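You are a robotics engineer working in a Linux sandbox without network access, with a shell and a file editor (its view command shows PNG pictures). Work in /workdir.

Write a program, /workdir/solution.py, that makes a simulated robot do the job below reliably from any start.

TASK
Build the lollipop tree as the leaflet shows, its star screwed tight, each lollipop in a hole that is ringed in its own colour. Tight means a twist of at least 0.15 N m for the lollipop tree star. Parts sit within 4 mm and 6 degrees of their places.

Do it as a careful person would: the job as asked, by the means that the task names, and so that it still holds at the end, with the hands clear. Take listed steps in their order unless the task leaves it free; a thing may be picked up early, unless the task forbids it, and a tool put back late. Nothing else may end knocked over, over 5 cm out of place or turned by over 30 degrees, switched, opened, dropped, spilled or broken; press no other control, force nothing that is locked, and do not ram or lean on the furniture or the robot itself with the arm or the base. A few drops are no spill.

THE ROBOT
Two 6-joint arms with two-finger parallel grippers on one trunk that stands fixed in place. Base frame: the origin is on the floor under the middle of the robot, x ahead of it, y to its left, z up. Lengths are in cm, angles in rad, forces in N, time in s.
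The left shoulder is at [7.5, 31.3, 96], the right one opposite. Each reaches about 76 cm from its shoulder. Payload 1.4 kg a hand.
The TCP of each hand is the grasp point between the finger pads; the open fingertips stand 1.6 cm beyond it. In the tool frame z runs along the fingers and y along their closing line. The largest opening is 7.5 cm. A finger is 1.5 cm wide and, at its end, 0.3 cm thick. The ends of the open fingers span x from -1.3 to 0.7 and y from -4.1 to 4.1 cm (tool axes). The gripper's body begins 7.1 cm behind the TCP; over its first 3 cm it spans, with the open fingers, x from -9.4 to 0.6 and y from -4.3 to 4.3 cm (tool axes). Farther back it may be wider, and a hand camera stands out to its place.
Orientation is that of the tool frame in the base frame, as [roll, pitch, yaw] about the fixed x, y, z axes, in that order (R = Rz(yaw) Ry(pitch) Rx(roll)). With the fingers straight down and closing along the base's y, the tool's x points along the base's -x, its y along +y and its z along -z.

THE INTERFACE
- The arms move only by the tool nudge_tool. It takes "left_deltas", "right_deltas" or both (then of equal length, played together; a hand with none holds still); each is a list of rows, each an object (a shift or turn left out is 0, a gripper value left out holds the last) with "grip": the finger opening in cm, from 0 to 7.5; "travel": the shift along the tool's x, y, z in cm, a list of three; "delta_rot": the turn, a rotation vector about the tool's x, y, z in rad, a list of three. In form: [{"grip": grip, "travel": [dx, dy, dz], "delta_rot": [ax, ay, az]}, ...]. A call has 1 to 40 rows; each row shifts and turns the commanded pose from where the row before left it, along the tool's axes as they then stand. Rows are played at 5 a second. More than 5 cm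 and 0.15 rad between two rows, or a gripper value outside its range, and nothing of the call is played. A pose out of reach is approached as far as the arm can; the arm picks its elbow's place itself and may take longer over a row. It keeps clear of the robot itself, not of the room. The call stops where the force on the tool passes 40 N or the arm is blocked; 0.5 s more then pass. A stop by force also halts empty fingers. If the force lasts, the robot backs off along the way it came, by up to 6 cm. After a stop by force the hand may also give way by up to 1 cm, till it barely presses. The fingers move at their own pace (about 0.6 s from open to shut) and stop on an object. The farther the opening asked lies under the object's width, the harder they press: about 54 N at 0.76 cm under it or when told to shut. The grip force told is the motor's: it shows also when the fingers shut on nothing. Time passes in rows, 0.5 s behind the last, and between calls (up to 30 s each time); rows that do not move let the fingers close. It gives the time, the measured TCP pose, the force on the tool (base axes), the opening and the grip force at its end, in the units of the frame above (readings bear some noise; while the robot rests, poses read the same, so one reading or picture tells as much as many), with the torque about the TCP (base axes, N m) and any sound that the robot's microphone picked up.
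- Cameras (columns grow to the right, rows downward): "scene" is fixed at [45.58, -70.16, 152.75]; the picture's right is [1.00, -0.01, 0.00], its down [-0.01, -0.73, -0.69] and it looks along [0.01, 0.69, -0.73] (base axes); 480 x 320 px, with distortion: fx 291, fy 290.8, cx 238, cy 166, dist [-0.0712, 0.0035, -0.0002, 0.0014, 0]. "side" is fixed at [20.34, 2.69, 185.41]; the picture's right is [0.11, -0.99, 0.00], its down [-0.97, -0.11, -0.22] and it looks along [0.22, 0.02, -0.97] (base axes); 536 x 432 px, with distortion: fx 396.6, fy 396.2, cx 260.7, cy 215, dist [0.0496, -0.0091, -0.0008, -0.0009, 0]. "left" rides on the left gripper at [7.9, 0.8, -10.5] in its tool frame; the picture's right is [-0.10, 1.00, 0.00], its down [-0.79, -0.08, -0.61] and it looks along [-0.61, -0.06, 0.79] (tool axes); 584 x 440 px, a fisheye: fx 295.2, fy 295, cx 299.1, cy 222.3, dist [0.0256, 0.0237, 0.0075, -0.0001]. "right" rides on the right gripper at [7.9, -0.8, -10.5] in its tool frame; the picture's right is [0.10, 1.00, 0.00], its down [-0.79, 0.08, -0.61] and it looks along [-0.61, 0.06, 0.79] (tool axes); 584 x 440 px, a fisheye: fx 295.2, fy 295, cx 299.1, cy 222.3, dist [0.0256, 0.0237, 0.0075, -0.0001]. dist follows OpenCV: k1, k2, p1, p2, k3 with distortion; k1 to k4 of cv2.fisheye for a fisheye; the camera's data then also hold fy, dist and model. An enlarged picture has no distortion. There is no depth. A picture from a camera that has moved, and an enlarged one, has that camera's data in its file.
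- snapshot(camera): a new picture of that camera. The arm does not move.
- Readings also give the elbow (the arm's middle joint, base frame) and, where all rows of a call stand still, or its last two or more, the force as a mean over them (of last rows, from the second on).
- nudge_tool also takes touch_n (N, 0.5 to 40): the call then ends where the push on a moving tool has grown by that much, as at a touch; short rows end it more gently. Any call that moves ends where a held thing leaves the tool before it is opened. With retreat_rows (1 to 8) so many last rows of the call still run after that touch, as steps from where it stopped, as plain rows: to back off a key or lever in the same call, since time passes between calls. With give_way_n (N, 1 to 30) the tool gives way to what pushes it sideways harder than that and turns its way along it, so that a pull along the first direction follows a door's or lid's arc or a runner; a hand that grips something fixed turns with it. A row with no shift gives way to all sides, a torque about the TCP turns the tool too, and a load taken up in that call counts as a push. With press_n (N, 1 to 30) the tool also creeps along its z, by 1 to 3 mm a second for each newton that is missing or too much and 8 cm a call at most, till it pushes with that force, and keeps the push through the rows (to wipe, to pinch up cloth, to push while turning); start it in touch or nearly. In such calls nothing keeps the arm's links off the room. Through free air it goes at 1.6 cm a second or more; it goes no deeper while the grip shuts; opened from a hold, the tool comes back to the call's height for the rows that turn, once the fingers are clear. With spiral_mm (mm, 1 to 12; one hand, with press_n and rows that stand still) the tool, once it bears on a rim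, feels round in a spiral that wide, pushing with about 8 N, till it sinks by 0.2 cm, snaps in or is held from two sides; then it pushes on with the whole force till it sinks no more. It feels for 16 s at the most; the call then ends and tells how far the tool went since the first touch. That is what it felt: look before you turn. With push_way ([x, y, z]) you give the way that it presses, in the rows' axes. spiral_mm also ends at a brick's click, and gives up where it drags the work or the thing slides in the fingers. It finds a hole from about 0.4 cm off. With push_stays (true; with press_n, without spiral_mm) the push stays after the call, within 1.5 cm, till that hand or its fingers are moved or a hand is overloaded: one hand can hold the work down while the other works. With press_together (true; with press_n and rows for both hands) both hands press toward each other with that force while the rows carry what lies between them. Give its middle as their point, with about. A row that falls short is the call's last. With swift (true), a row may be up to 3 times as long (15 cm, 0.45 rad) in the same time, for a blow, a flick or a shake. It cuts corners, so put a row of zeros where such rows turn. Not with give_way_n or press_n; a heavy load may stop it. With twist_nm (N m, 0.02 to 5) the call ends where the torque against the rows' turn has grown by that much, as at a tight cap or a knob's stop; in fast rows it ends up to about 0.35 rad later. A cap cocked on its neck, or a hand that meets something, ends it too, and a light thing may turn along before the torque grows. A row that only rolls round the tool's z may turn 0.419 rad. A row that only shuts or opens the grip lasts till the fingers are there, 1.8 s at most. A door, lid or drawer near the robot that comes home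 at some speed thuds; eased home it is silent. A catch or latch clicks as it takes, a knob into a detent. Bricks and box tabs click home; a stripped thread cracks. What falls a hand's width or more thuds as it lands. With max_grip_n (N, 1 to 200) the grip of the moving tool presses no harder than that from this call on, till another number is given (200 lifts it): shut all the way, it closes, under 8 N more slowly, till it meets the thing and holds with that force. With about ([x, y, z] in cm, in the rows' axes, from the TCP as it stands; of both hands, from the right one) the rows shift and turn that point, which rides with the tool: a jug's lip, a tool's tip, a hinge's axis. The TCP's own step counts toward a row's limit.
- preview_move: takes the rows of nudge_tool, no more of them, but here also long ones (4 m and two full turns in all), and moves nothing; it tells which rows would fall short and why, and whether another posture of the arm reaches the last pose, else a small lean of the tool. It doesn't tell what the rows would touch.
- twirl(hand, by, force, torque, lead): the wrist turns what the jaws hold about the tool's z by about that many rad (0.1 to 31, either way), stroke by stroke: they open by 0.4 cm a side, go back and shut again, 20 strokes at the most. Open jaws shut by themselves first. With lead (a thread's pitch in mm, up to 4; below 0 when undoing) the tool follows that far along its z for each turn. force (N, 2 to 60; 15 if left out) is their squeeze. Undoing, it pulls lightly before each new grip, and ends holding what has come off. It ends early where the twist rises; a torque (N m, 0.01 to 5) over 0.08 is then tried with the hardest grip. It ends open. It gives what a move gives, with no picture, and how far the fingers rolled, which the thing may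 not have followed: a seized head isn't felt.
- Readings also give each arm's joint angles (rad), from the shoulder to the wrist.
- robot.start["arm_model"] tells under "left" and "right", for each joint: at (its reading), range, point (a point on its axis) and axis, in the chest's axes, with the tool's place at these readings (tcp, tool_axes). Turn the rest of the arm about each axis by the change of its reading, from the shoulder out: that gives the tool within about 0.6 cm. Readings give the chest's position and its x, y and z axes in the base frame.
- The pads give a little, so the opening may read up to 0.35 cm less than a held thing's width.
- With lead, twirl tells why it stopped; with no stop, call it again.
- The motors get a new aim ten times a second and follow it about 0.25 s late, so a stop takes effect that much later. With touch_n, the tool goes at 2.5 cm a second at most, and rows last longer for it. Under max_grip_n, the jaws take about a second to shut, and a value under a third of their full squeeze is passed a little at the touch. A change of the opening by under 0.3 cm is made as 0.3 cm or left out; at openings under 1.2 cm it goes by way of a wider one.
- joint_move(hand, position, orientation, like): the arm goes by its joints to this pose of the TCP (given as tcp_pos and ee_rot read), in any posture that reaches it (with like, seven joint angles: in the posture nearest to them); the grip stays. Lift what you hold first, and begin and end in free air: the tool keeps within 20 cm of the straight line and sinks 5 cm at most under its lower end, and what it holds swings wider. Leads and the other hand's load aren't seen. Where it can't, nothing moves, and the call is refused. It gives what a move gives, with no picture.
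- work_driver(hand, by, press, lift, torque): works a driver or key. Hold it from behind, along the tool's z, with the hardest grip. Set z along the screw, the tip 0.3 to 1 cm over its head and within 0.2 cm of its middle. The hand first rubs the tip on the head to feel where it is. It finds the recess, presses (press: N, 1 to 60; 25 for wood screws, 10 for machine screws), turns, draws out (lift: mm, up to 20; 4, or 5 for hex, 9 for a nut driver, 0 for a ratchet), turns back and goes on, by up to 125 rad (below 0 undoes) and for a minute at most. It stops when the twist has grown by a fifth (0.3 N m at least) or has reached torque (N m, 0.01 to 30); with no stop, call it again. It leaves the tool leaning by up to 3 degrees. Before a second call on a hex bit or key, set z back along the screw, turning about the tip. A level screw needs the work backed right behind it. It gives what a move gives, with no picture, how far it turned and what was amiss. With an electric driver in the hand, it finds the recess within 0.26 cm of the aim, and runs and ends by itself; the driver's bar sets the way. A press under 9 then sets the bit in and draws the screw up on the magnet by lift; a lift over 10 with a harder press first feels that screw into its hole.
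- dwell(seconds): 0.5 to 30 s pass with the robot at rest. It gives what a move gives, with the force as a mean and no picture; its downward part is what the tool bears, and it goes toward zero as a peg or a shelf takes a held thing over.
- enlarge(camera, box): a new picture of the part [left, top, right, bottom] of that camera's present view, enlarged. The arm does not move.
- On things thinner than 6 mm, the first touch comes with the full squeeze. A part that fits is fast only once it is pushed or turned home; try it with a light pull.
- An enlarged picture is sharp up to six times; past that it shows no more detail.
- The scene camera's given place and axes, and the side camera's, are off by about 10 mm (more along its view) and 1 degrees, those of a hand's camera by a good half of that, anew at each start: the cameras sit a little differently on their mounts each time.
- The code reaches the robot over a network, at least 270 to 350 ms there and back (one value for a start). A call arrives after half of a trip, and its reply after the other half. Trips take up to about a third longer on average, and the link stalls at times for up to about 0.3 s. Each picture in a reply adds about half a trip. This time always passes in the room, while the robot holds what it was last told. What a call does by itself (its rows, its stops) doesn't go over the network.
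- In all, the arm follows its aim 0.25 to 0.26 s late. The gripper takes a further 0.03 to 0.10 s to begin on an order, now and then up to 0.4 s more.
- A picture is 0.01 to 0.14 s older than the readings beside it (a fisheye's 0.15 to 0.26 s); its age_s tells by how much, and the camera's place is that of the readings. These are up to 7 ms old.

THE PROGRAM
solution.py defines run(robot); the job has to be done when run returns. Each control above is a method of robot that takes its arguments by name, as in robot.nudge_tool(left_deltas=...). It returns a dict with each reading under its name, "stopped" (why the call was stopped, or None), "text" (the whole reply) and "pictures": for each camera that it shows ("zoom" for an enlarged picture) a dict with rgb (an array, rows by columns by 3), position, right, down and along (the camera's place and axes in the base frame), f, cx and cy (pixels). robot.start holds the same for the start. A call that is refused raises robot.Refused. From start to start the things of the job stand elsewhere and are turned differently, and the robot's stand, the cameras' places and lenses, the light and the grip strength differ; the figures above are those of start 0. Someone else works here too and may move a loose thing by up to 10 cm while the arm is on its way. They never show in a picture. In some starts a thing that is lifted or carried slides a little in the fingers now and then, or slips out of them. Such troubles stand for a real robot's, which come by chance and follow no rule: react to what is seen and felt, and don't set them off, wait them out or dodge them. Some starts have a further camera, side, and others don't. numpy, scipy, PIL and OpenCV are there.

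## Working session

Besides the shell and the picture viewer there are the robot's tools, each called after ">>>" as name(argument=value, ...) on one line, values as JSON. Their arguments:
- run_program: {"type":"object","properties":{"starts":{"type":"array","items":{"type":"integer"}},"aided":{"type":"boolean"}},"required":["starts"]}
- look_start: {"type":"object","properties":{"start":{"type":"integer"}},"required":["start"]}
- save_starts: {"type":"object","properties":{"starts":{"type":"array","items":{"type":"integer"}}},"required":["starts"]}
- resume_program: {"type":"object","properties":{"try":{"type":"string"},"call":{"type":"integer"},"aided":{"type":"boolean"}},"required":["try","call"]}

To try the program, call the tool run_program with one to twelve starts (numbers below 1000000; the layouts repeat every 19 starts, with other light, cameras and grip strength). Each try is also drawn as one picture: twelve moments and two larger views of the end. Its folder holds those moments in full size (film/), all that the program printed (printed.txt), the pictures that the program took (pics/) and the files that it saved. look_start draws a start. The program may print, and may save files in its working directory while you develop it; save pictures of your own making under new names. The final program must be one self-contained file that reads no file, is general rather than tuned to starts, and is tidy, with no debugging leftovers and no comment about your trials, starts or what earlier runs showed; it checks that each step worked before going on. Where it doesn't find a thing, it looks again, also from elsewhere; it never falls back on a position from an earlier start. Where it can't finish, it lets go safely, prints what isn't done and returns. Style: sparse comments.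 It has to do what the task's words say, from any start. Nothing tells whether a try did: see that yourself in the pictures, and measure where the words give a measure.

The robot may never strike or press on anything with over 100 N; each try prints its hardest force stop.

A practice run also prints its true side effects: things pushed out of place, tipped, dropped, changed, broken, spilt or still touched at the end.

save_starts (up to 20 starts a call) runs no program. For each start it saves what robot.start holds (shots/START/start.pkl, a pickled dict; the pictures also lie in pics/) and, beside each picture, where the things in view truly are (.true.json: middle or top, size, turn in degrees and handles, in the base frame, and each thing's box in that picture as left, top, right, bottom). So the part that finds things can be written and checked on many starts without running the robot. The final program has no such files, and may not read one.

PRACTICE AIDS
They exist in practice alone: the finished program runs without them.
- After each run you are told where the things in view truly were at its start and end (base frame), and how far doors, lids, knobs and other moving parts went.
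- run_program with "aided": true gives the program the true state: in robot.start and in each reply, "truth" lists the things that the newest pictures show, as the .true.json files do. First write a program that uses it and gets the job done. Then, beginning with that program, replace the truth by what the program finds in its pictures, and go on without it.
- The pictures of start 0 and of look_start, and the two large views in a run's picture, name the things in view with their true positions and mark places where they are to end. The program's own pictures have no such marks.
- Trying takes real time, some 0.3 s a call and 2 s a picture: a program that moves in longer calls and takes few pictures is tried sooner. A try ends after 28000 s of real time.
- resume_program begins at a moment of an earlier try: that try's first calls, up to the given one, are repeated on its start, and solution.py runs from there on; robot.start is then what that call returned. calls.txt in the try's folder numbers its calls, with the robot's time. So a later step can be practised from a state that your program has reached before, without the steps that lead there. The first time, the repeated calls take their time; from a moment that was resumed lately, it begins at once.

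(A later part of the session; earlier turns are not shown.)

View /workdir/a.png

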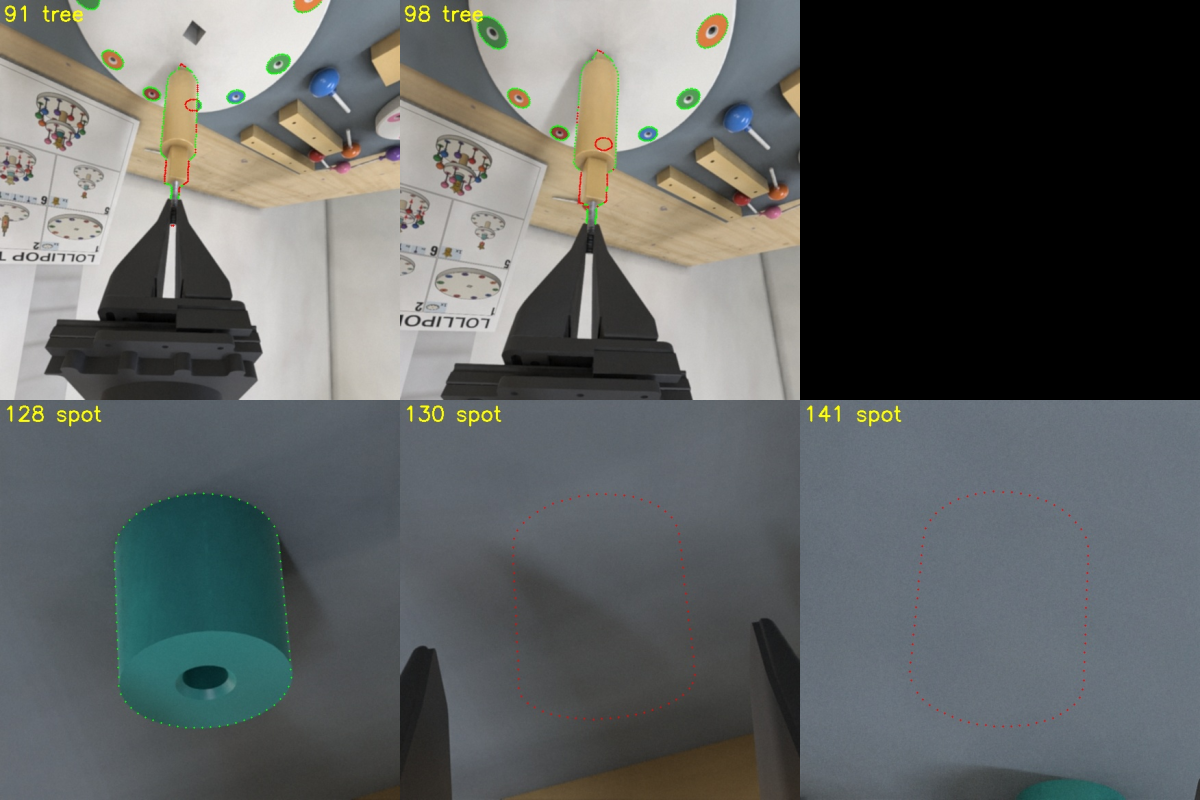

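```bash
cd /workdir && cat build.sh && wc -l dev/* && cat dev/p1*.py 2>/dev/null | head -400; ls dev
```

```text
#!/bin/bash
# build.sh [extra files] -> solution.py (debug build) and lib.py
cd /workdir; cat dev/p1.py dev/dbg.py dev/p[2-9]*.py > lib.py; cat lib.py "$@" > solution.py
    60 dev/dbg.py
    24 dev/e1.py
    34 dev/e2.py
     2 dev/e3.py
    18 dev/e4.py
    13 dev/e5.py
    23 dev/e6.py
    21 dev/e7.py
     6 dev/e8.py
    10 dev/e9.py
   244 dev/p1.py
   112 dev/p2.py
    51 dev/p2a.py
   170 dev/p2b.py
   293 dev/p2c.py
   158 dev/p3.py
   191 dev/p4.py
   204 dev/p5.py
   216 dev/p6.py
   173 dev/p7.py
   139 dev/p8.py
    65 dev/p8a.py
   171 dev/p9.py
    87 dev/x0.py
   103 dev/x1.py
  2588 total
"""Builds the lollipop tree with two arms, guided by the hand cameras. Lengths are in cm."""
import itertools

import cv2
import numpy as np
from scipy import ndimage
from scipy.optimize import least_squares
from scipy.spatial.distance import cdist
from scipy.spatial.transform import Rotation

PI = np.pi
X, Y, Z = np.eye(3)


class Trouble(Exception):
    """A step did not work."""


class Lost(Trouble):
    """A thing is not where it was taken to be."""

    def __init__(self, thing):
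        super().__init__(f'the {thing.name} got lost')
        self.thing = thing


class Shifted(Trouble):
    """The tree has moved."""


# ---------------------------------------------------------------- geometry

def norm(v):
    return np.linalg.norm(v, axis=-1)


def unit(v):
    return np.asarray(v, float) / (norm(v)[..., None] + 1e-12)


def pose(p=(0, 0, 0), R=np.eye(3)):
    p = np.asarray(p, float)
    T = np.zeros(np.broadcast_shapes(p.shape[:-1], R.shape[:-2]) + (4, 4))
    T[..., :3, :3], T[..., :3, 3], T[..., 3, 3] = R, p, 1
    return T


def turn(axis, angle=1.0):
    v = np.asarray(angle, float)[..., None] * axis
    return pose(R=Rotation.from_rotvec(v.reshape(-1, 3)).as_matrix().reshape(v.shape[:-1] + (3, 3)))


def rotvec(T):
    return Rotation.from_matrix(T[..., :3, :3]).as_rotvec()


def twist(x):
    return pose(x[..., :3]) @ turn(x[..., 3:6])


def inv(T):
    R = np.swapaxes(T[..., :3, :3], -1, -2)
    return pose(-(R @ T[..., :3, 3:])[..., 0], R)


def at(T):
    return T[..., :3, 3]


def axis(T, k=2):
    return T[..., :3, k]


def carry(T, points):
    return np.asarray(points, float) @ np.swapaxes(T[..., :3, :3], -1, -2) + at(T)[..., None, :]


def frame(p, z, x=(0.9, 0.31, 0.17)):
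    z = unit(z)
    y = unit(np.cross(z, x))
    return pose(p, np.stack(np.broadcast_arrays(np.cross(y, z), y, z), -1))


def angle(a, b):
    return np.arccos(np.clip(np.sum(unit(a) * unit(b), -1), -1, 1))


def wrap(a, period=2 * PI):
    return (a + period / 2) % period - period / 2


def grid(*values):
    return [g.ravel() for g in np.meshgrid(*values, indexing='ij')]


def circle(n, radius=1.0, z=0.0, start=0.0):
    a = start + np.arange(n) * 2 * PI / n
    return np.c_[radius * np.cos(a), radius * np.sin(a), np.full(n, z)]


def tube(radius, z0, z1, n=32):
    return np.r_[circle(n, radius, z0), circle(n, radius, z1)]


def brick(xs, ys, zs):
    return np.array(list(itertools.product(xs, ys, zs)), float)


def beads(a, b, r0, r1, n):
    """A row of n spheres (x, y, z, radius) from a to b."""
    return np.linspace([*a, r0], [*b, r1], n)


def spheres(T, local):
    moved = carry(T, local[:, :3])
    return np.concatenate([moved, np.broadcast_to(local[:, 3:], moved.shape[:-1] + (1,))], -1)


def directions(n):
    k = np.arange(n) + 0.5
    z = 1 - 2 * k / n
    return np.c_[np.sqrt(1 - z * z) * np.cos(2.39996 * k), np.sqrt(1 - z * z) * np.sin(2.39996 * k), z]


# ---------------------------------------------------------------- kinematics

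UPPER, FORE, WRIST, HAND = 26.4, (24.5, 0, 6.0), 7.4, (4.4, 0, 16.63)
LOW = np.array([-2.0, -1.53, 0.56, -1.535, -1.535, -2.059])
HIGH = np.array([2.0, 2.05, 3.05, 1.535, 1.535, 2.059])
BACKLASH = np.array([0.0019, 0, 0, 0, 0.0007, 0.0003])
FINGER = np.vstack([beads((low + r, r, z), (0.65 - r, r, z), r, r, n) for z, low, r, n in (
    (1.45, -0.75, 0.17, 4), (1.0, -1.15, 0.21, 4), (0.5, -1.55, 0.25, 4), (-0.1, -2.05, 0.31, 4),
    (-0.9, -2.7, 0.46, 4), (-1.9, -3.6, 0.7, 3), (-3.1, -4.9, 0.95, 3), (-4.5, -6.3, 1.25, 3), (-6, -9.3, 1.35, 5))])
PALM = np.vstack([beads((-8.3, y, -8), (-0.5, y, -8), 1.2, 1.2, n) for y, n in ((-3.2, 5), (-1.1, 2), (1.1, 2), (3.2, 5))]
                 + [beads((-4.4, 0, -10.5), (-4.4, 0, -16.6), 3.7, 3.7, 3), beads((0.5, 0, -11.6), (5.5, 0, -11.6), 1, 1, 3), [[-8.2, 0, -10.2, 1.5]]])


def hand(width):
    """Spheres that fill the gripper at an opening."""
    finger = FINGER + [0, width / 2, 0, 0]
    return np.vstack([finger, finger * [1, -1, 1, 1], PALM])


def links(q):
    """Frames of upper arm, forearm, wrist, wrist yoke and tool, seen from the shoulder."""
    q = np.moveaxis(q, -1, 0)
    upper = turn(Z, q[0]) @ pose(2 * X) @ turn(Y, q[1])
    fore = upper @ pose(UPPER * Z) @ turn(Y, q[2] - PI / 2)
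    wrist = fore @ pose(FORE) @ turn(Y, q[3])
    yoke = wrist @ pose(WRIST * X) @ turn(Z, q[4]) @ turn(Y, PI / 2)
    return upper, fore, wrist, yoke, yoke @ turn(Z, q[5]) @ pose(HAND)


def solve(T):
    """Joint angles for tool poses seen from the shoulder; nan out of reach."""
    w = at(T @ pose(-np.array(HAND)))
    q0 = np.arctan2(w[..., 1], w[..., 0])
    Q = turn(Z, -q0) @ T
    z = axis(Q)
    q4, pitch = np.arcsin(np.clip(z[..., 1], -1, 1)), np.arctan2(-z[..., 2], z[..., 0])
    M = inv(turn(Y, pitch) @ turn(Z, q4) @ turn(Y, PI / 2)) @ Q
    r, h = norm(w[..., :2]) - 2 - WRIST * np.cos(pitch), w[..., 2] + WRIST * np.sin(pitch)
    d = np.hypot(r, h)
    c = (UPPER ** 2 + d ** 2 - np.dot(FORE, FORE)) / (2 * UPPER * d)
    q1 = np.arctan2(r, h) - np.arccos(np.where(np.abs(c) < 1, c, np.nan))
    slope = np.arctan2(UPPER * np.cos(q1) - h, r - UPPER * np.sin(q1)) + np.arctan2(FORE[2], FORE[0])
    return np.stack([q0, q1, slope - q1 + PI / 2, pitch - slope, q4, np.arctan2(M[..., 1, 0], M[..., 0, 0])], -1)


def leeway(q):
    return np.nan_to_num(np.minimum(q - LOW, HIGH - q), nan=-1).min(-1)


# ---------------------------------------------------------------- pictures

def camera_pose(picture):
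    R = np.array([picture['right'], picture['down'], picture['along']], float).T
    return pose(picture['position'], Rotation.from_matrix(R).as_matrix())


class View:
    """A hand camera's picture with the joint angles it was taken at."""

    def __init__(self, arm, picture):
        self.arm, self.width, self.rgb = arm, arm.width, picture['rgb']
        self.f = np.array([picture['f'], picture.get('fy', picture['f'])])
        self.c = np.array([picture['cx'], picture['cy']])
        self.k = picture['dist'] if picture.get('model') == 'fisheye' else None
        self.q = arm.read_joints(camera_pose(picture) @ inv(arm.mount), arm.motors) + arm.slack
        self.cache, self.others = {}, np.zeros((0, 4))
        self.place()

    def place(self):
        self.tool = self.arm.fk(self.q)
        self.T = self.tool @ self.arm.eye

    def bend(self, t):
        return t * np.polyval([*self.k[::-1], 1], t * t)

    def pixel(self, c):
        if self.k is None:
            return c[..., :2] / np.maximum(c[..., 2:], 1e-3) * self.f + self.c
        r = norm(c[..., :2]) + 1e-9
        return c[..., :2] * (self.bend(np.arctan2(r, c[..., 2])) / r)[..., None] * self.f + self.c

    def project(self, points):
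        return self.pixel((np.asarray(points, float) - at(self.T)) @ self.T[:3, :3])

    def sight(self, px):
        xy = (np.asarray(px, float) - self.c) / self.f
        if self.k is None:
            return unit(np.concatenate([xy, np.ones_like(xy[..., :1])], -1))
        table = np.linspace(0, 1.6, 800)
        t = np.interp(norm(xy), self.bend(table), table)[..., None]
        return np.concatenate([unit(xy) * np.sin(t), np.cos(t)], -1)

    def ray(self, px):
        return self.sight(px) @ self.T[:3, :3].T

    def on_level(self, px, z):
        d = self.ray(px)
        return at(self.T) + d * ((z - self.T[2, 3]) / np.minimum(d[..., 2:], -1e-3))

    def sample(self, image, px, outside=0.0):
        px = np.asarray(px, np.float32)
        flat = px.reshape(-1, 2)
        padded = np.resize(flat, (len(flat) // 1024 + 1, 1024, 2))
        out = cv2.remap(image, padded, None, cv2.INTER_LINEAR, borderValue=(outside,) * 4)
        return out.reshape((-1,) + image.shape[2:])[:len(flat)].reshape(px.shape[:-1] + image.shape[2:])

    def kept(self, key, make):
        if key not in self.cache:
            self.cache[key] = np.asarray(make(), np.float32)
        return self.cache[key]

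    @property
    def smooth(self):
        return self.kept('smooth', lambda: cv2.GaussianBlur(self.rgb.astype(np.float32), (0, 0), 0.7) + 2)

    @property
    def tone(self):
        """Red-blue and green-magenta log chroma and log brightness, relative to the base's white."""
        mix = np.array([[1, 0, -1], [-0.5, 1, -0.5], [1 / 3, 1 / 3, 1 / 3]]).T
        return self.kept('tone', lambda: np.log(self.smooth / self.arm.white) @ mix)
dbg.py
e1.py
e2.py
e3.py
e4.py
e5.py
e6.py
e7.py
e8.py
e9.py
p1.py
p2.py
p2a.py
p2b.py
p2c.py
p3.py
p4.py
p5.py
p6.py
p7.py
p8.py
p8a.py
p9.py
x0.py
x1.py
```

```bash
cd /workdir && cat dev/dbg.py dev/p2.py dev/p2a.py dev/p2b.py
```

```text
import pickle, time, os, io, types
np.set_printoptions(precision=2, suppress=True, linewidth=170)
CALLS = [0]
OFF = os.environ.get('OFF')
def LOG(*a):
    a = [round(float(x), 2) if isinstance(x, (float, np.floating)) else x for x in a]
    if OFF: print(*a)
    else:
        with open('log.txt', 'a') as f: print(CALLS[0], *a, file=f)
_G = globals()
class _P(pickle.Pickler):
    def persistent_id(self, o):
        if type(o).__name__ in ('Robot', 'Spy'): return 'robot'
        if isinstance(o, type) and _G.get(o.__name__) is o and o.__module__ == __name__: return 'class:' + o.__name__
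        if isinstance(o, dict) and 'smooth' in o: return 'cache'
class _U(pickle.Unpickler):
    robot = None
    def persistent_load(self, k):
        return self.robot if k == 'robot' else {} if k == 'cache' else _G[k[6:]]
def SAVE(name, obj):
    if OFF: return
    with open(name + '.pkl', 'wb') as f: _P(f).dump(obj)
def LOAD(path, robot=None):
    u = _U(open(path, 'rb')); u.robot = robot
    return u.load()
class Spy:
    def __init__(self, robot):
        self.r = robot; self.start = robot.start; self.Refused = robot.Refused; self.truth = robot.start.get('truth'); self.clock = 0
    def __getattr__(self, name):
        def call(**kw):
            CALLS[0] += 1
            r = getattr(self.r, name)(**kw)
            if r.get('truth'): self.truth = r['truth']
            self.clock = r.get('clock', self.clock); self.last = r
            for k in r:
                if 'sound' in k or 'heard' in k: LOG('   SOUND', k, r[k])
            return r
        return call
KEEP = 1
def SHOT(v, tag, *shapes):
    if OFF: return
    im = v.rgb.copy(); os.makedirs('dbg', exist_ok=True)
    if KEEP: SAVE(f'dbg/{CALLS[0]:04d}_{tag}', (v, shapes))
    for pieces, T in shapes:
        p, n, px, w = edges(v, pieces, T, .1)
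        for a, b in zip(v.project(carry(T, p)), w):
            cv2.circle(im, tuple(int(round(c)) for c in a), 1, (0, 255, 0) if b > .25 else (255, 0, 0), -1)
    cv2.putText(im, f'{CALLS[0]} {tag}', (5, 30), 0, 1, (255, 255, 0), 2)
    os.makedirs('dbg', exist_ok=True); cv2.imwrite(f'dbg/{CALLS[0]:04d}_{tag}.jpg', im[..., ::-1])
def REVIVE(path, robot, cls):
    robot = Spy(robot); t, *rest = LOAD(path, robot); t.__class__ = cls
    for a in t.arms: a.robot = robot; a.read(robot.start); a.__dict__.setdefault('idle_twist', [.1])
    for x in t.things: x.failures = []; x.label = x.colour if x.kind == 'lollipop' else x.kind; x.pieces = Thing(x.kind, x.T, x.colour if x.kind == 'lollipop' else None).pieces
    level = t.arms[0].shoulder[2]; t.stand = [block((-30, -44, level - 16), (17.7, 44, level - 6)), block((-12, -7, level - 6), (6, 7, level + 90))]
    t.refused = robot.Refused; t.__dict__.setdefault('slots', []); t.__dict__.setdefault('last_seen', {})
    return t
def TRUTH(robot, thing):
    L = [x for x in robot.truth or [] if thing.name.split()[0] in x['name']]
    x = min(L, key=lambda x: norm(at(thing.T) - x['centre'])) if L else None
    return x and (x['centre'], x['tilt'], x['yaw'])


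# ---------------------------------------------------------------- the base's rings, and calibration on them

RING_INK = {'red': (0.84, 0.34, 0.32), 'orange': (0.98, 0.57, 0.33), 'green': (0.39, 0.69, 0.40),
            'blue': (0.34, 0.53, 0.85), 'purple': (0.53, 0.40, 0.70), 'pink': (0.95, 0.52, 0.66)}
BASE_HOLES = circle(10, 8.8)


def blobs(mask, least):
    count, labels, stats, _ = cv2.connectedComponentsWithStats(mask.astype(np.uint8))
    for k in range(1, count):
        x, y, w, h, area = stats[k]
        if area >= least and x > 1 and y > 1 and x + w < mask.shape[1] - 1 and y + h < mask.shape[0] - 1:
            window = np.s_[y - 2:y + h + 2, x - 2:x + w + 2]
            yield window, labels[window] == k


def filled_hull(mask):
    return cv2.fillConvexPoly(np.zeros(mask.shape, np.uint8), cv2.convexHull(np.argwhere(mask)[:, ::-1]), 1)


def ring_marks(view, size):
    """Centre, colour name and surrounding white of coloured rings that are at most size pixels wide."""
    paper = cv2.morphologyEx(view.smooth, cv2.MORPH_CLOSE, np.ones((int(size) | 1,) * 2, np.uint8))
    ratio = view.smooth / cv2.blur(paper, (5, 5))
    ink = np.ptp(ratio, axis=-1)
    marks = []
    for window, blob in blobs(ink > 0.15, 12):
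        strength = np.percentile(ink[window][blob], 85)
        colour = np.median(ratio[window][blob & (ink[window] > 0.8 * strength)], axis=0)
        white = np.median(paper[window][blob], axis=0)
        disc = filled_hull(blob)
        weight = np.maximum(np.clip(ink[window] / strength, 0, 1) * ndimage.binary_dilation(disc), ndimage.binary_erosion(disc, iterations=2))
        hue = {name: angle(np.log(colour) - np.log(colour).mean(), np.log(c) - np.log(c).mean()) for name, c in RING_INK.items()}
        if strength > 0.2 and colour.max() > 0.5 and white.min() > 0.62 * white.max() and blob.sum() > 0.5 * disc.sum():
            marks.append((np.array(ndimage.center_of_mass(weight))[::-1] + [window[1].start, window[0].start], hue, white))
    return marks


def spot_base(view):
    """The base's pose as this view has it, with the pixels and colours of the rings it shows, or None."""
    marks = [m for m in ring_marks(view, 31) if view.ray(m[0])[2] < -0.25]
    if len(marks) < 7:
        return None
    px = np.array([m[0] for m in marks])
    floor = (view.on_level(px, view.T[2, 3] - 1) - at(view.T)) @ [1, 1j, 0]
    model = BASE_HOLES @ [1, 1j, 0]
    i, j = np.nonzero(~np.eye(len(px), dtype=bool))
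    scale = (floor[j] - floor[i]) / (model[3] - model[0])
    gap = np.abs((floor[i, None] + scale[:, None] * (model - model[0]))[..., None] - floor) / (np.abs(scale)[:, None, None] + 1e-9)
    best = np.argmax(np.maximum(1.5 - gap.min(2), 0).sum(1) * (np.abs(scale) > 1 / 60) * (np.abs(scale) < 1 / 10))
    middle = (floor[i[best]] - scale[best] * model[0]) / np.abs(scale[best])
    T = pose(at(view.T) + [middle.real, middle.imag, -1 / np.abs(scale[best])]) @ turn(Z, np.angle(scale[best]))
    match, seen = gap[best].argmin(1), gap[best].min(1) < 1.5
    for limit in (3, 1.2, 0.9):
        if seen.sum() < 7:
            return None
        miss = lambda x: (view.project(carry(T @ twist(x), BASE_HOLES[seen])) - px[match[seen]]).ravel()
        T = T @ twist(least_squares(miss, np.zeros(6), loss='soft_l1', f_scale=0.3).x)
        gap = norm(view.project(carry(T, BASE_HOLES))[:, None] - px)
        match, seen = gap.argmin(1), gap.min(1) < limit
    if seen.sum() < 7 or axis(T)[2] < 0.95:
        return None
    return T, {k: marks[match[k]] for k in np.flatnonzero(seen)}


def ring_sights(views):
    """The base's rough pose, the rings that each view shows of it, and the rings' colours."""
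    spots = [(v, s) for v in views for s in [spot_base(v)] if s]
    yaws = np.array([np.arctan2(T[1, 0], T[0, 0]) for _, (T, _) in spots])
    yaw = np.angle(np.exp(10j * yaws).sum()) / 10
    sights, hues = [], [[] for _ in BASE_HOLES]
    for (view, (_, marks)), own in zip(spots, yaws):
        for k, (px, hue, _) in marks.items():
            hole = (k + round((own - yaw) * 5 / PI)) % 10
            sights.append((view, hole, view.sight(px)))
            hues[hole].append(list(hue.values())[:5])
    for arm in {view.arm for view in views}:
        arm.white = np.median([m[2] for v, (_, marks) in spots if v.arm is arm for m in marks.values()], axis=0)
    base = pose(np.median([at(T) for _, (T, _) in spots], axis=0)) @ turn(Z, yaw)
    return base, sights, [list(RING_INK)[np.argmin(np.median(h, axis=0))] for h in hues]


def calibrate(arms, base, rings, balls=(), levels=()):
    """Fits the arms' errors and the base's pose, which it returns, to sights of rings and balls.

    A sight is a view, the ring's or ball's number and its place in that camera's frame. Most balls lie at their level over the base."""
    views, number, seen = zip(*rings, *balls)
    number, seen, n = np.array(number), np.array(seen), len(rings)
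    q, owner = np.array([v.q for v in views]), np.array([arms.index(v.arm) for v in views])
    member = (number[n:] == np.unique(number[n:])[:, None]) * 1.0
    prior = np.r_[[0.03] * 6, [0.7] * 3, [0.01] * 3, [0.25] * 3, [0.02] * 2]

    def miss(x):
        E = np.zeros((len(q), 4, 4))
        for k, (arm, error) in enumerate(zip(arms, x[4:].reshape(2, -1))):
            arm.error = error * prior
            E[owner == k] = arm.fk(q[owner == k]) @ arm.eye
        rays = unit((E[:, :3, :3] @ seen[..., None])[..., 0])
        across = np.eye(3) - 0.995 * rays[n:, :, None] * rays[n:, None]
        rough = at(E[n:]) + rays[n:] * norm(seen[n:])[:, None]
        centres = np.linalg.solve(np.tensordot(member, across, 1), np.tensordot(member, across @ rough[..., None], 1))[..., 0]
        points = np.r_[carry(pose(x[:3]) @ turn(Z, x[3]), BASE_HOLES[number[:n]]), member.T @ centres]
        heights = 12 * np.tanh((centres[:, 2] - x[2] - levels) / 0.8)
        return np.r_[(unit(points - at(E)) - rays).ravel() / 0.001, heights, x[4:]]

    start = np.r_[at(base), rotvec(base)[2], np.ravel([arm.error / prior for arm in arms])]
    x = least_squares(miss, start, loss='soft_l1', f_scale=2).x
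    LOG('calibration', len(rings), len(balls), np.sqrt(np.mean(miss(x)[:3 * n] ** 2)), x[:4])  #D
    miss(x)
    return pose(x[:3]) @ turn(Z, x[3])


# ---------------------------------------------------------------- colours

TONES = {'red': (1.05, -0.4, -1.0), 'orange': (1.2, 0.04, -0.55), 'green': (-0.03, 0.63, -0.8), 'blue': (-1.06, 0.03, -0.65),
         'purple': (-0.3, -0.46, -0.75), 'pink': (0.27, -0.39, -0.3), 'teal': (-0.84, 0.41, -0.65), 'yellow': (1.27, 0.48, -0.4),
         'wood': (0.6, 0.12, -0.5), 'table': (0.4, 0.08, -0.35), 'white': (0.001, 0, -0.1), 'mat': (-0.16, 0.02, -0.65),
         'steel': (0.02, 0, -0.7), 'dark': (0.001, 0, -1.7), 'brown': (1.4, 0.3, -1.4)}


def unlike(tone, colour, shade=0.0):
    """How far tones are from a colour, in steps of its usual spread; strong colours may lie in shade."""
    u, v, light = TONES[colour]
    full = np.hypot(u, v)
    along, across = (tone[..., 0] * u + tone[..., 1] * v) / full, (tone[..., 1] * u - tone[..., 0] * v) / full
    slack = 1 + shade * min(full, 1) * np.clip(light - tone[..., 2], 0, 1.5)
    return np.sqrt(((along - full) / (0.08 + 0.17 * full)) ** 2 + (across / (0.06 + 0.06 * full)) ** 2 + ((tone[..., 2] - light) / 0.4) ** 2) / slack


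COLOURS = list(TONES)
SHADES = np.stack(np.meshgrid(np.arange(-2, 2.5, 0.03), np.arange(-1.2, 1.2, 0.03), np.arange(-3, 0.8, 0.1), indexing='ij'), -1)
ODDITY = np.stack([unlike(SHADES.astype(np.float32), name) for name in COLOURS])
PALETTE = np.where(ODDITY.min(0) < 3.5, ODDITY.argmin(0), len(COLOURS)).astype(np.uint8)


def colours(view):
    """For each pixel the number of its colour."""
    def nearest():
        index = np.rint((view.tone - SHADES[0, 0, 0]) / (SHADES[1, 1, 1] - SHADES[0, 0, 0])).astype(int)
        return PALETTE[tuple(np.moveaxis(index.clip(0, np.array(PALETTE.shape) - 1), -1, 0))]

    return view.kept('colours', nearest)


def painted(view, colour):
    return view.kept(colour, lambda: colours(view) == COLOURS.index(colour))


def unhidden(view):
    """1 where no hand is in the way."""
    def mask():
        image = np.ones(view.rgb.shape[:2], np.uint8)
        hands = np.r_[spheres(view.tool, hand(view.width)), view.others]
        hands = hands[norm(hands[:, :3] - at(view.T)) > hands[:, 3] + 2.5]
        hands = hands[(hands[:, :3] - at(view.T)) @ axis(view.T) > 1]
        for px, radius in zip(view.project(hands[:, :3]), view.f[0] * (1.1 * hands[:, 3] + 0.3) / norm(hands[:, :3] - at(view.T))):
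            cv2.circle(image, tuple(px.astype(int).tolist()), int(radius), 0, -1)
        dark = (view.tone[..., 2] < -1.0) & (norm(view.tone[..., :2]) < 0.3)
        return cv2.erode(((image > 0) | ~dark).astype(np.uint8), np.ones((3, 3), np.uint8))

    return view.kept('unhidden', mask)


# ---------------------------------------------------------------- the parts' shapes

def plate(corners, half):
    return np.array([[x, y, z] for x, z in corners for y in (-half, half)])


def square(side, z0, z1):
    return brick([-side / 2, side / 2], [-side / 2, side / 2], [z0, z1])


def star_pieces(middle=3.26, reach=2.28, notch=1.08, half=0.56):
    rim = [(r * np.sin(k * PI / 5), middle + r * np.cos(k * PI / 5)) for k in range(10) for r in [notch if k % 2 else reach]]
    return [plate([rim[k - 1], rim[k], rim[k + 1], (0, middle)], half) for k in range(0, 10, 2)]


def ring_pieces(holes, colours):
    return [(colour, hole + circle(32, 1.05)) for hole, colour in zip(holes, colours)]


BALL, STICK, NECK, TIP = 1.35, 0.19, 2.15, 7.4
PEG, SQUARE, BODY, SHAFT, ROD = 1.6, 1.38, 7.75, 10.75, 14.35
DISC, HUB, BEAD = 1.85, 3.05, 2.6
TIER_HOLES = circle(4, 4.6, DISC, PI / 4)
GLOBE = np.vstack([circle(36, 1.39 * np.cos(a), 1.4 * np.sin(a)) for a in np.linspace(-PI / 2, PI / 2, 6)])
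SHAPES = {
    'lollipop': [(None, GLOBE), ('', tube(0.43, -NECK, -1.2, 12))],
    'trunk': [('wood', square(SQUARE, -PEG, 0)), ('wood', tube(1.5, 0, BODY)), ('wood', square(SQUARE, BODY, SHAFT)),
              ('steel', tube(0.3, SHAFT, ROD, 12))],
    'tier': ring_pieces(TIER_HOLES, ['pink'] * 4),
    'bead': [('teal', tube(1.4, 0, BEAD))],
    'star': [('yellow', tube(1.4, 0, 1.5)), ('yellow', tube(0.85, 1.5, 2.5))] + [('yellow', p) for p in star_pieces()],
}


def silhouette(view, pieces, T):
    """Points on a shape's outline in its own frame, the outward direction there in the picture, and their pieces."""
    M = inv(frame(at(view.T), at(T) - at(view.T))) @ T
    flatten = lambda points: (lambda c: c[:, :2] / c[:, 2:] * M[2, 3])(carry(M, points))
    loops = []
    for _, points in pieces:
        order = cv2.convexHull(flatten(points).astype(np.float32), returnPoints=False)[:, 0]
        loops.append(points[np.r_[order, order[0]]])
    rims = [flatten(loop) for loop in loops]
    found = []
    for k, (loop, rim) in enumerate(zip(loops, rims)):
        way = np.r_[0, np.cumsum(norm(np.diff(rim, axis=0)))]
        marks = np.arange(0.05, way[-1] - 0.05, max(0.15, way[-1] / 100))
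        here, ahead = (np.stack([np.interp(s, way, c) for c in loop.T], 1) for s in (marks, marks + 0.01))
        free = np.full(len(here), pieces[k][0] != '')
        for other in rims[:k] + rims[k + 1:]:
            out = unit(np.diff(other, axis=0)) @ [[0, -1], [1, 0]]
            free &= ((flatten(here)[:, None] - other[:-1]) * out).sum(-1).max(1) > 0.06
        found.append((here[free], ahead[free], np.full(free.sum(), k)))
    here, ahead, piece = map(np.concatenate, zip(*found))
    return here, unit(view.project(carry(T, ahead)) - view.project(carry(T, here))) @ [[0, -1], [1, 0]], piece


def edges(view, pieces, T, reach):
    """For each outline point that can be seen, the nearest fitting edge within reach cm and how sure it is."""
    points, normal, piece = silhouette(view, pieces, T)
    px = view.project(carry(T, points))
    scale = view.f[0] / norm(carry(T, points) - at(view.T))
    half = int(np.clip(2 * reach * np.median(scale), 4, 80))
    steps = np.arange(-half - 4, half + 5) / 2
    line = px[:, None] + normal[:, None] * steps[:, None]
    rgb, tone = view.sample(view.smooth, line, 1.0), view.sample(view.tone, line, -9.0)
    odd = np.zeros(tone.shape[:2])
    for k in set(piece):
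        odd[piece == k] = unlike(tone[piece == k], pieces[k][0], 1.0)
    slope = norm(rgb[:, 6:-2] - rgb[:, 2:-6]) / (norm(rgb).mean(1, keepdims=True) + 40)
    inner, outer = odd[:, :-8], odd[:, 8:]
    dark = view.sample(unhidden(view), line) < 0.5
    peak = slope >= ndimage.maximum_filter1d(slope, 3, axis=1)
    peak[:, [0, -1]] = False
    fits = peak * np.tanh(slope / 0.12) * np.exp(-(inner / 3) ** 4) * np.clip(0.35 + (outer - inner) / 2, 0, 1) * ~dark[:, 8:]
    row, best = np.arange(len(px)), np.argmax(fits * np.exp(-0.5 * (steps[4:-4] * 2 / half) ** 2), 1).clip(1, 2 * half - 1)
    a, b, c = (slope[row, best + k] for k in (-1, 0, 1))
    shift = steps[4:-4][best] + np.clip((a - c) / (4 * (a - 2 * b + c) - 1e-9), -0.25, 0.25)
    shown = ~dark[:, half] & ~dark[:, half + 8] | (fits[row, best] > 0.3)
    return [v[shown] for v in (points, normal / scale[:, None], px + normal * shift[:, None], fits[row, best])]


def fit(views, pieces, T, spread, reaches=(0.7, 0.6, 0.45, 0.35, 0.25, 0.15, 0.1), pivot=np.eye(4)):
    """The pose near T whose outline suits the views, and the share of the outline that lies on edges.

    spread is the doubt about T along and about the axes of the pivot, a frame fixed in the shape."""
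    start, back = T @ pivot, inv(pivot)
    x = np.zeros(6 + 2 * len(views))
    sway = np.r_[spread, np.full(2 * len(views), 0.04)]
    for reach in reaches:
        sets = [edges(view, pieces, T, reach) for view in views]
        sure = np.concatenate([s[3] for s in sets])
        if not len(sure):
            return T, 0.0

        def miss(x):
            M = start @ twist(x) @ back
            return np.concatenate([((v.project(carry(M, p)) - px) * n).sum(1) + unit(n) @ x[6 + 2 * k:8 + 2 * k]
                                   for k, (v, (p, n, px, _)) in enumerate(zip(views, sets))])

        r = miss(x)
        J = np.stack([(miss(x + d) - r) / 1e-4 for d in np.eye(len(x)) * 1e-4], 1)
        step = np.zeros(len(x))
        for width in (reach, reach / 2, reach / 3, reach / 4):
            weight = sure / (1 + ((r + J @ step) / width) ** 2) ** 2 / (0.05 + reach / 3) ** 2
            step = -np.linalg.solve(J.T * weight @ J + np.diag(sway ** -2), J.T * weight @ r + x / sway ** 2)
        x += step
        T = start @ twist(x) @ back
    return T, float(np.sum((sure > 0.25) & (np.abs(r + J @ step) < 0.08)) / (len(sure) + 5))


def stick_evidence(view, colour, ball, ways, fine):
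    """For each direction from the ball, how much the view speaks for a stick that runs and, if fine, ends there."""
    eye = at(view.T)
    across = unit(np.cross(ways, ball - eye))[:, None]
    length = norm(np.cross(ways, unit(ball + 5 * ways - eye)))

    def look(along, offsets):
        points = ball + ways[:, None] * along[..., None]
        px = view.project(points)
        rays = unit(points - eye)
        beside = norm(np.cross(ball - eye, rays)) > BALL + 0.2
        px = px[:, :, None] + (view.project(points + STICK * across) - px)[:, :, None] * np.array(offsets)[:, None]
        seen = view.sample(unhidden(view), px).min(-1) * (beside | (norm(points - eye) < norm(ball - eye) - 1.5))
        return view.sample(view.smooth, px, 1.0), view.sample(view.tone, px, -9.0), seen, beside

    def contrast(a, b):
        return np.tanh((norm(a - b) / (norm(a + b) / 2 + 60) / 0.07) ** 2)

    rgb, tone, seen, _ = look(np.linspace(NECK + 0.4, TIP - 0.25, 14), [-1.4, -0.7, 0, 0.7, 1.4])
    white = np.exp(-(norm(tone[..., 1:4, :2]).mean(-1) / 0.33) ** 4) * np.clip(tone[..., 1:4, 2].mean(-1) * 3 + 4, 0, 1)
    left, right = contrast(rgb[..., 0, :], rgb[..., 1, :]), contrast(rgb[..., 3, :], rgb[..., 4, :])
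    sides = white * (0.25 * (left + right) + 0.5 * np.sqrt(left * right))
    score = 9 * np.sqrt(length) * (seen * (sides - 0.3)).mean(1)
    _, tone, seen, beside = look(np.array([NECK - 0.15]), [-1.2, 0, 1.2])
    score += (seen * beside)[:, 0] * (3 * np.exp(-(unlike(tone, colour, 1.0) / 3.5) ** 4).mean((1, 2)) - 2)
    if fine:
        bulge = 0.85 * STICK * np.sqrt(1 - length ** 2)
        rgb, _, seen, _ = look(TIP + (bulge[:, None] + np.arange(0.05, -0.9, -0.1)) / np.maximum(length, 0.2)[:, None], [-0.3, 0.3])
        change = contrast(rgb[:, 1:], rgb[:, :-1]).mean(-1) * seen[:, 1:] * seen[:, :-1]
        score += 1.5 * change[:, 0] - 1.5 * change[:, 2:].max(1) + norm(rgb[:, 0] - rgb[:, 1]).mean(-1) / 300 * seen[:, 0]
    return score


def fit_lollipop(views, pieces, T, spread, sway):
    """The pose near T that suits the views, the share of the ball's outline on edges, and the evidence for the stick.

    spread is the doubt about the ball's place and sway that about the stick's direction."""
    expected, evidence = -axis(T), 0.0

    def best(azimuths, slopes, fine):
        E = frame(0 * Z, at(T) - at(views[-1].T), -axis(T))
        azimuth, slope = grid(azimuths, angle(axis(E), -axis(T)) + slopes)
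        ways = np.c_[np.sin(slope) * np.cos(azimuth), np.sin(slope) * np.sin(azimuth), np.cos(slope)] @ E[:3, :3].T
        score = sum(stick_evidence(view, pieces[0][0], at(T), ways, fine) for view in views)
        k = np.argmax(score - np.log1p((angle(ways, expected) / sway) ** 2))
        return frame(at(T), -ways[k], axis(T, 0)), score[k]

    start = T
    T, quality = fit(views, pieces, T, [*spread, 1e-3, 1e-3, 1e-3], (0.8, 0.6, 0.4, 0.25, 0.15))
    for wide in 0.45, PI:
        if evidence < 3:
            T, evidence = best(np.arange(-wide, wide, 0.012), np.arange(-wide, wide, 0.09 + wide / 30), False)
    for _ in range(2):
        T, evidence = best(np.arange(-0.03, 0.031, 0.005), np.arange(-0.2, 0.2, 0.004), True)
        T, quality = fit(views, pieces, T, [*spread, 1e-3, 1e-3, 1e-3], (0.15, 0.1, 0.08))
    T, evidence = best(np.arange(-0.03, 0.031, 0.003), np.arange(-0.05, 0.05, 0.002), True)
    return T, quality, evidence
```

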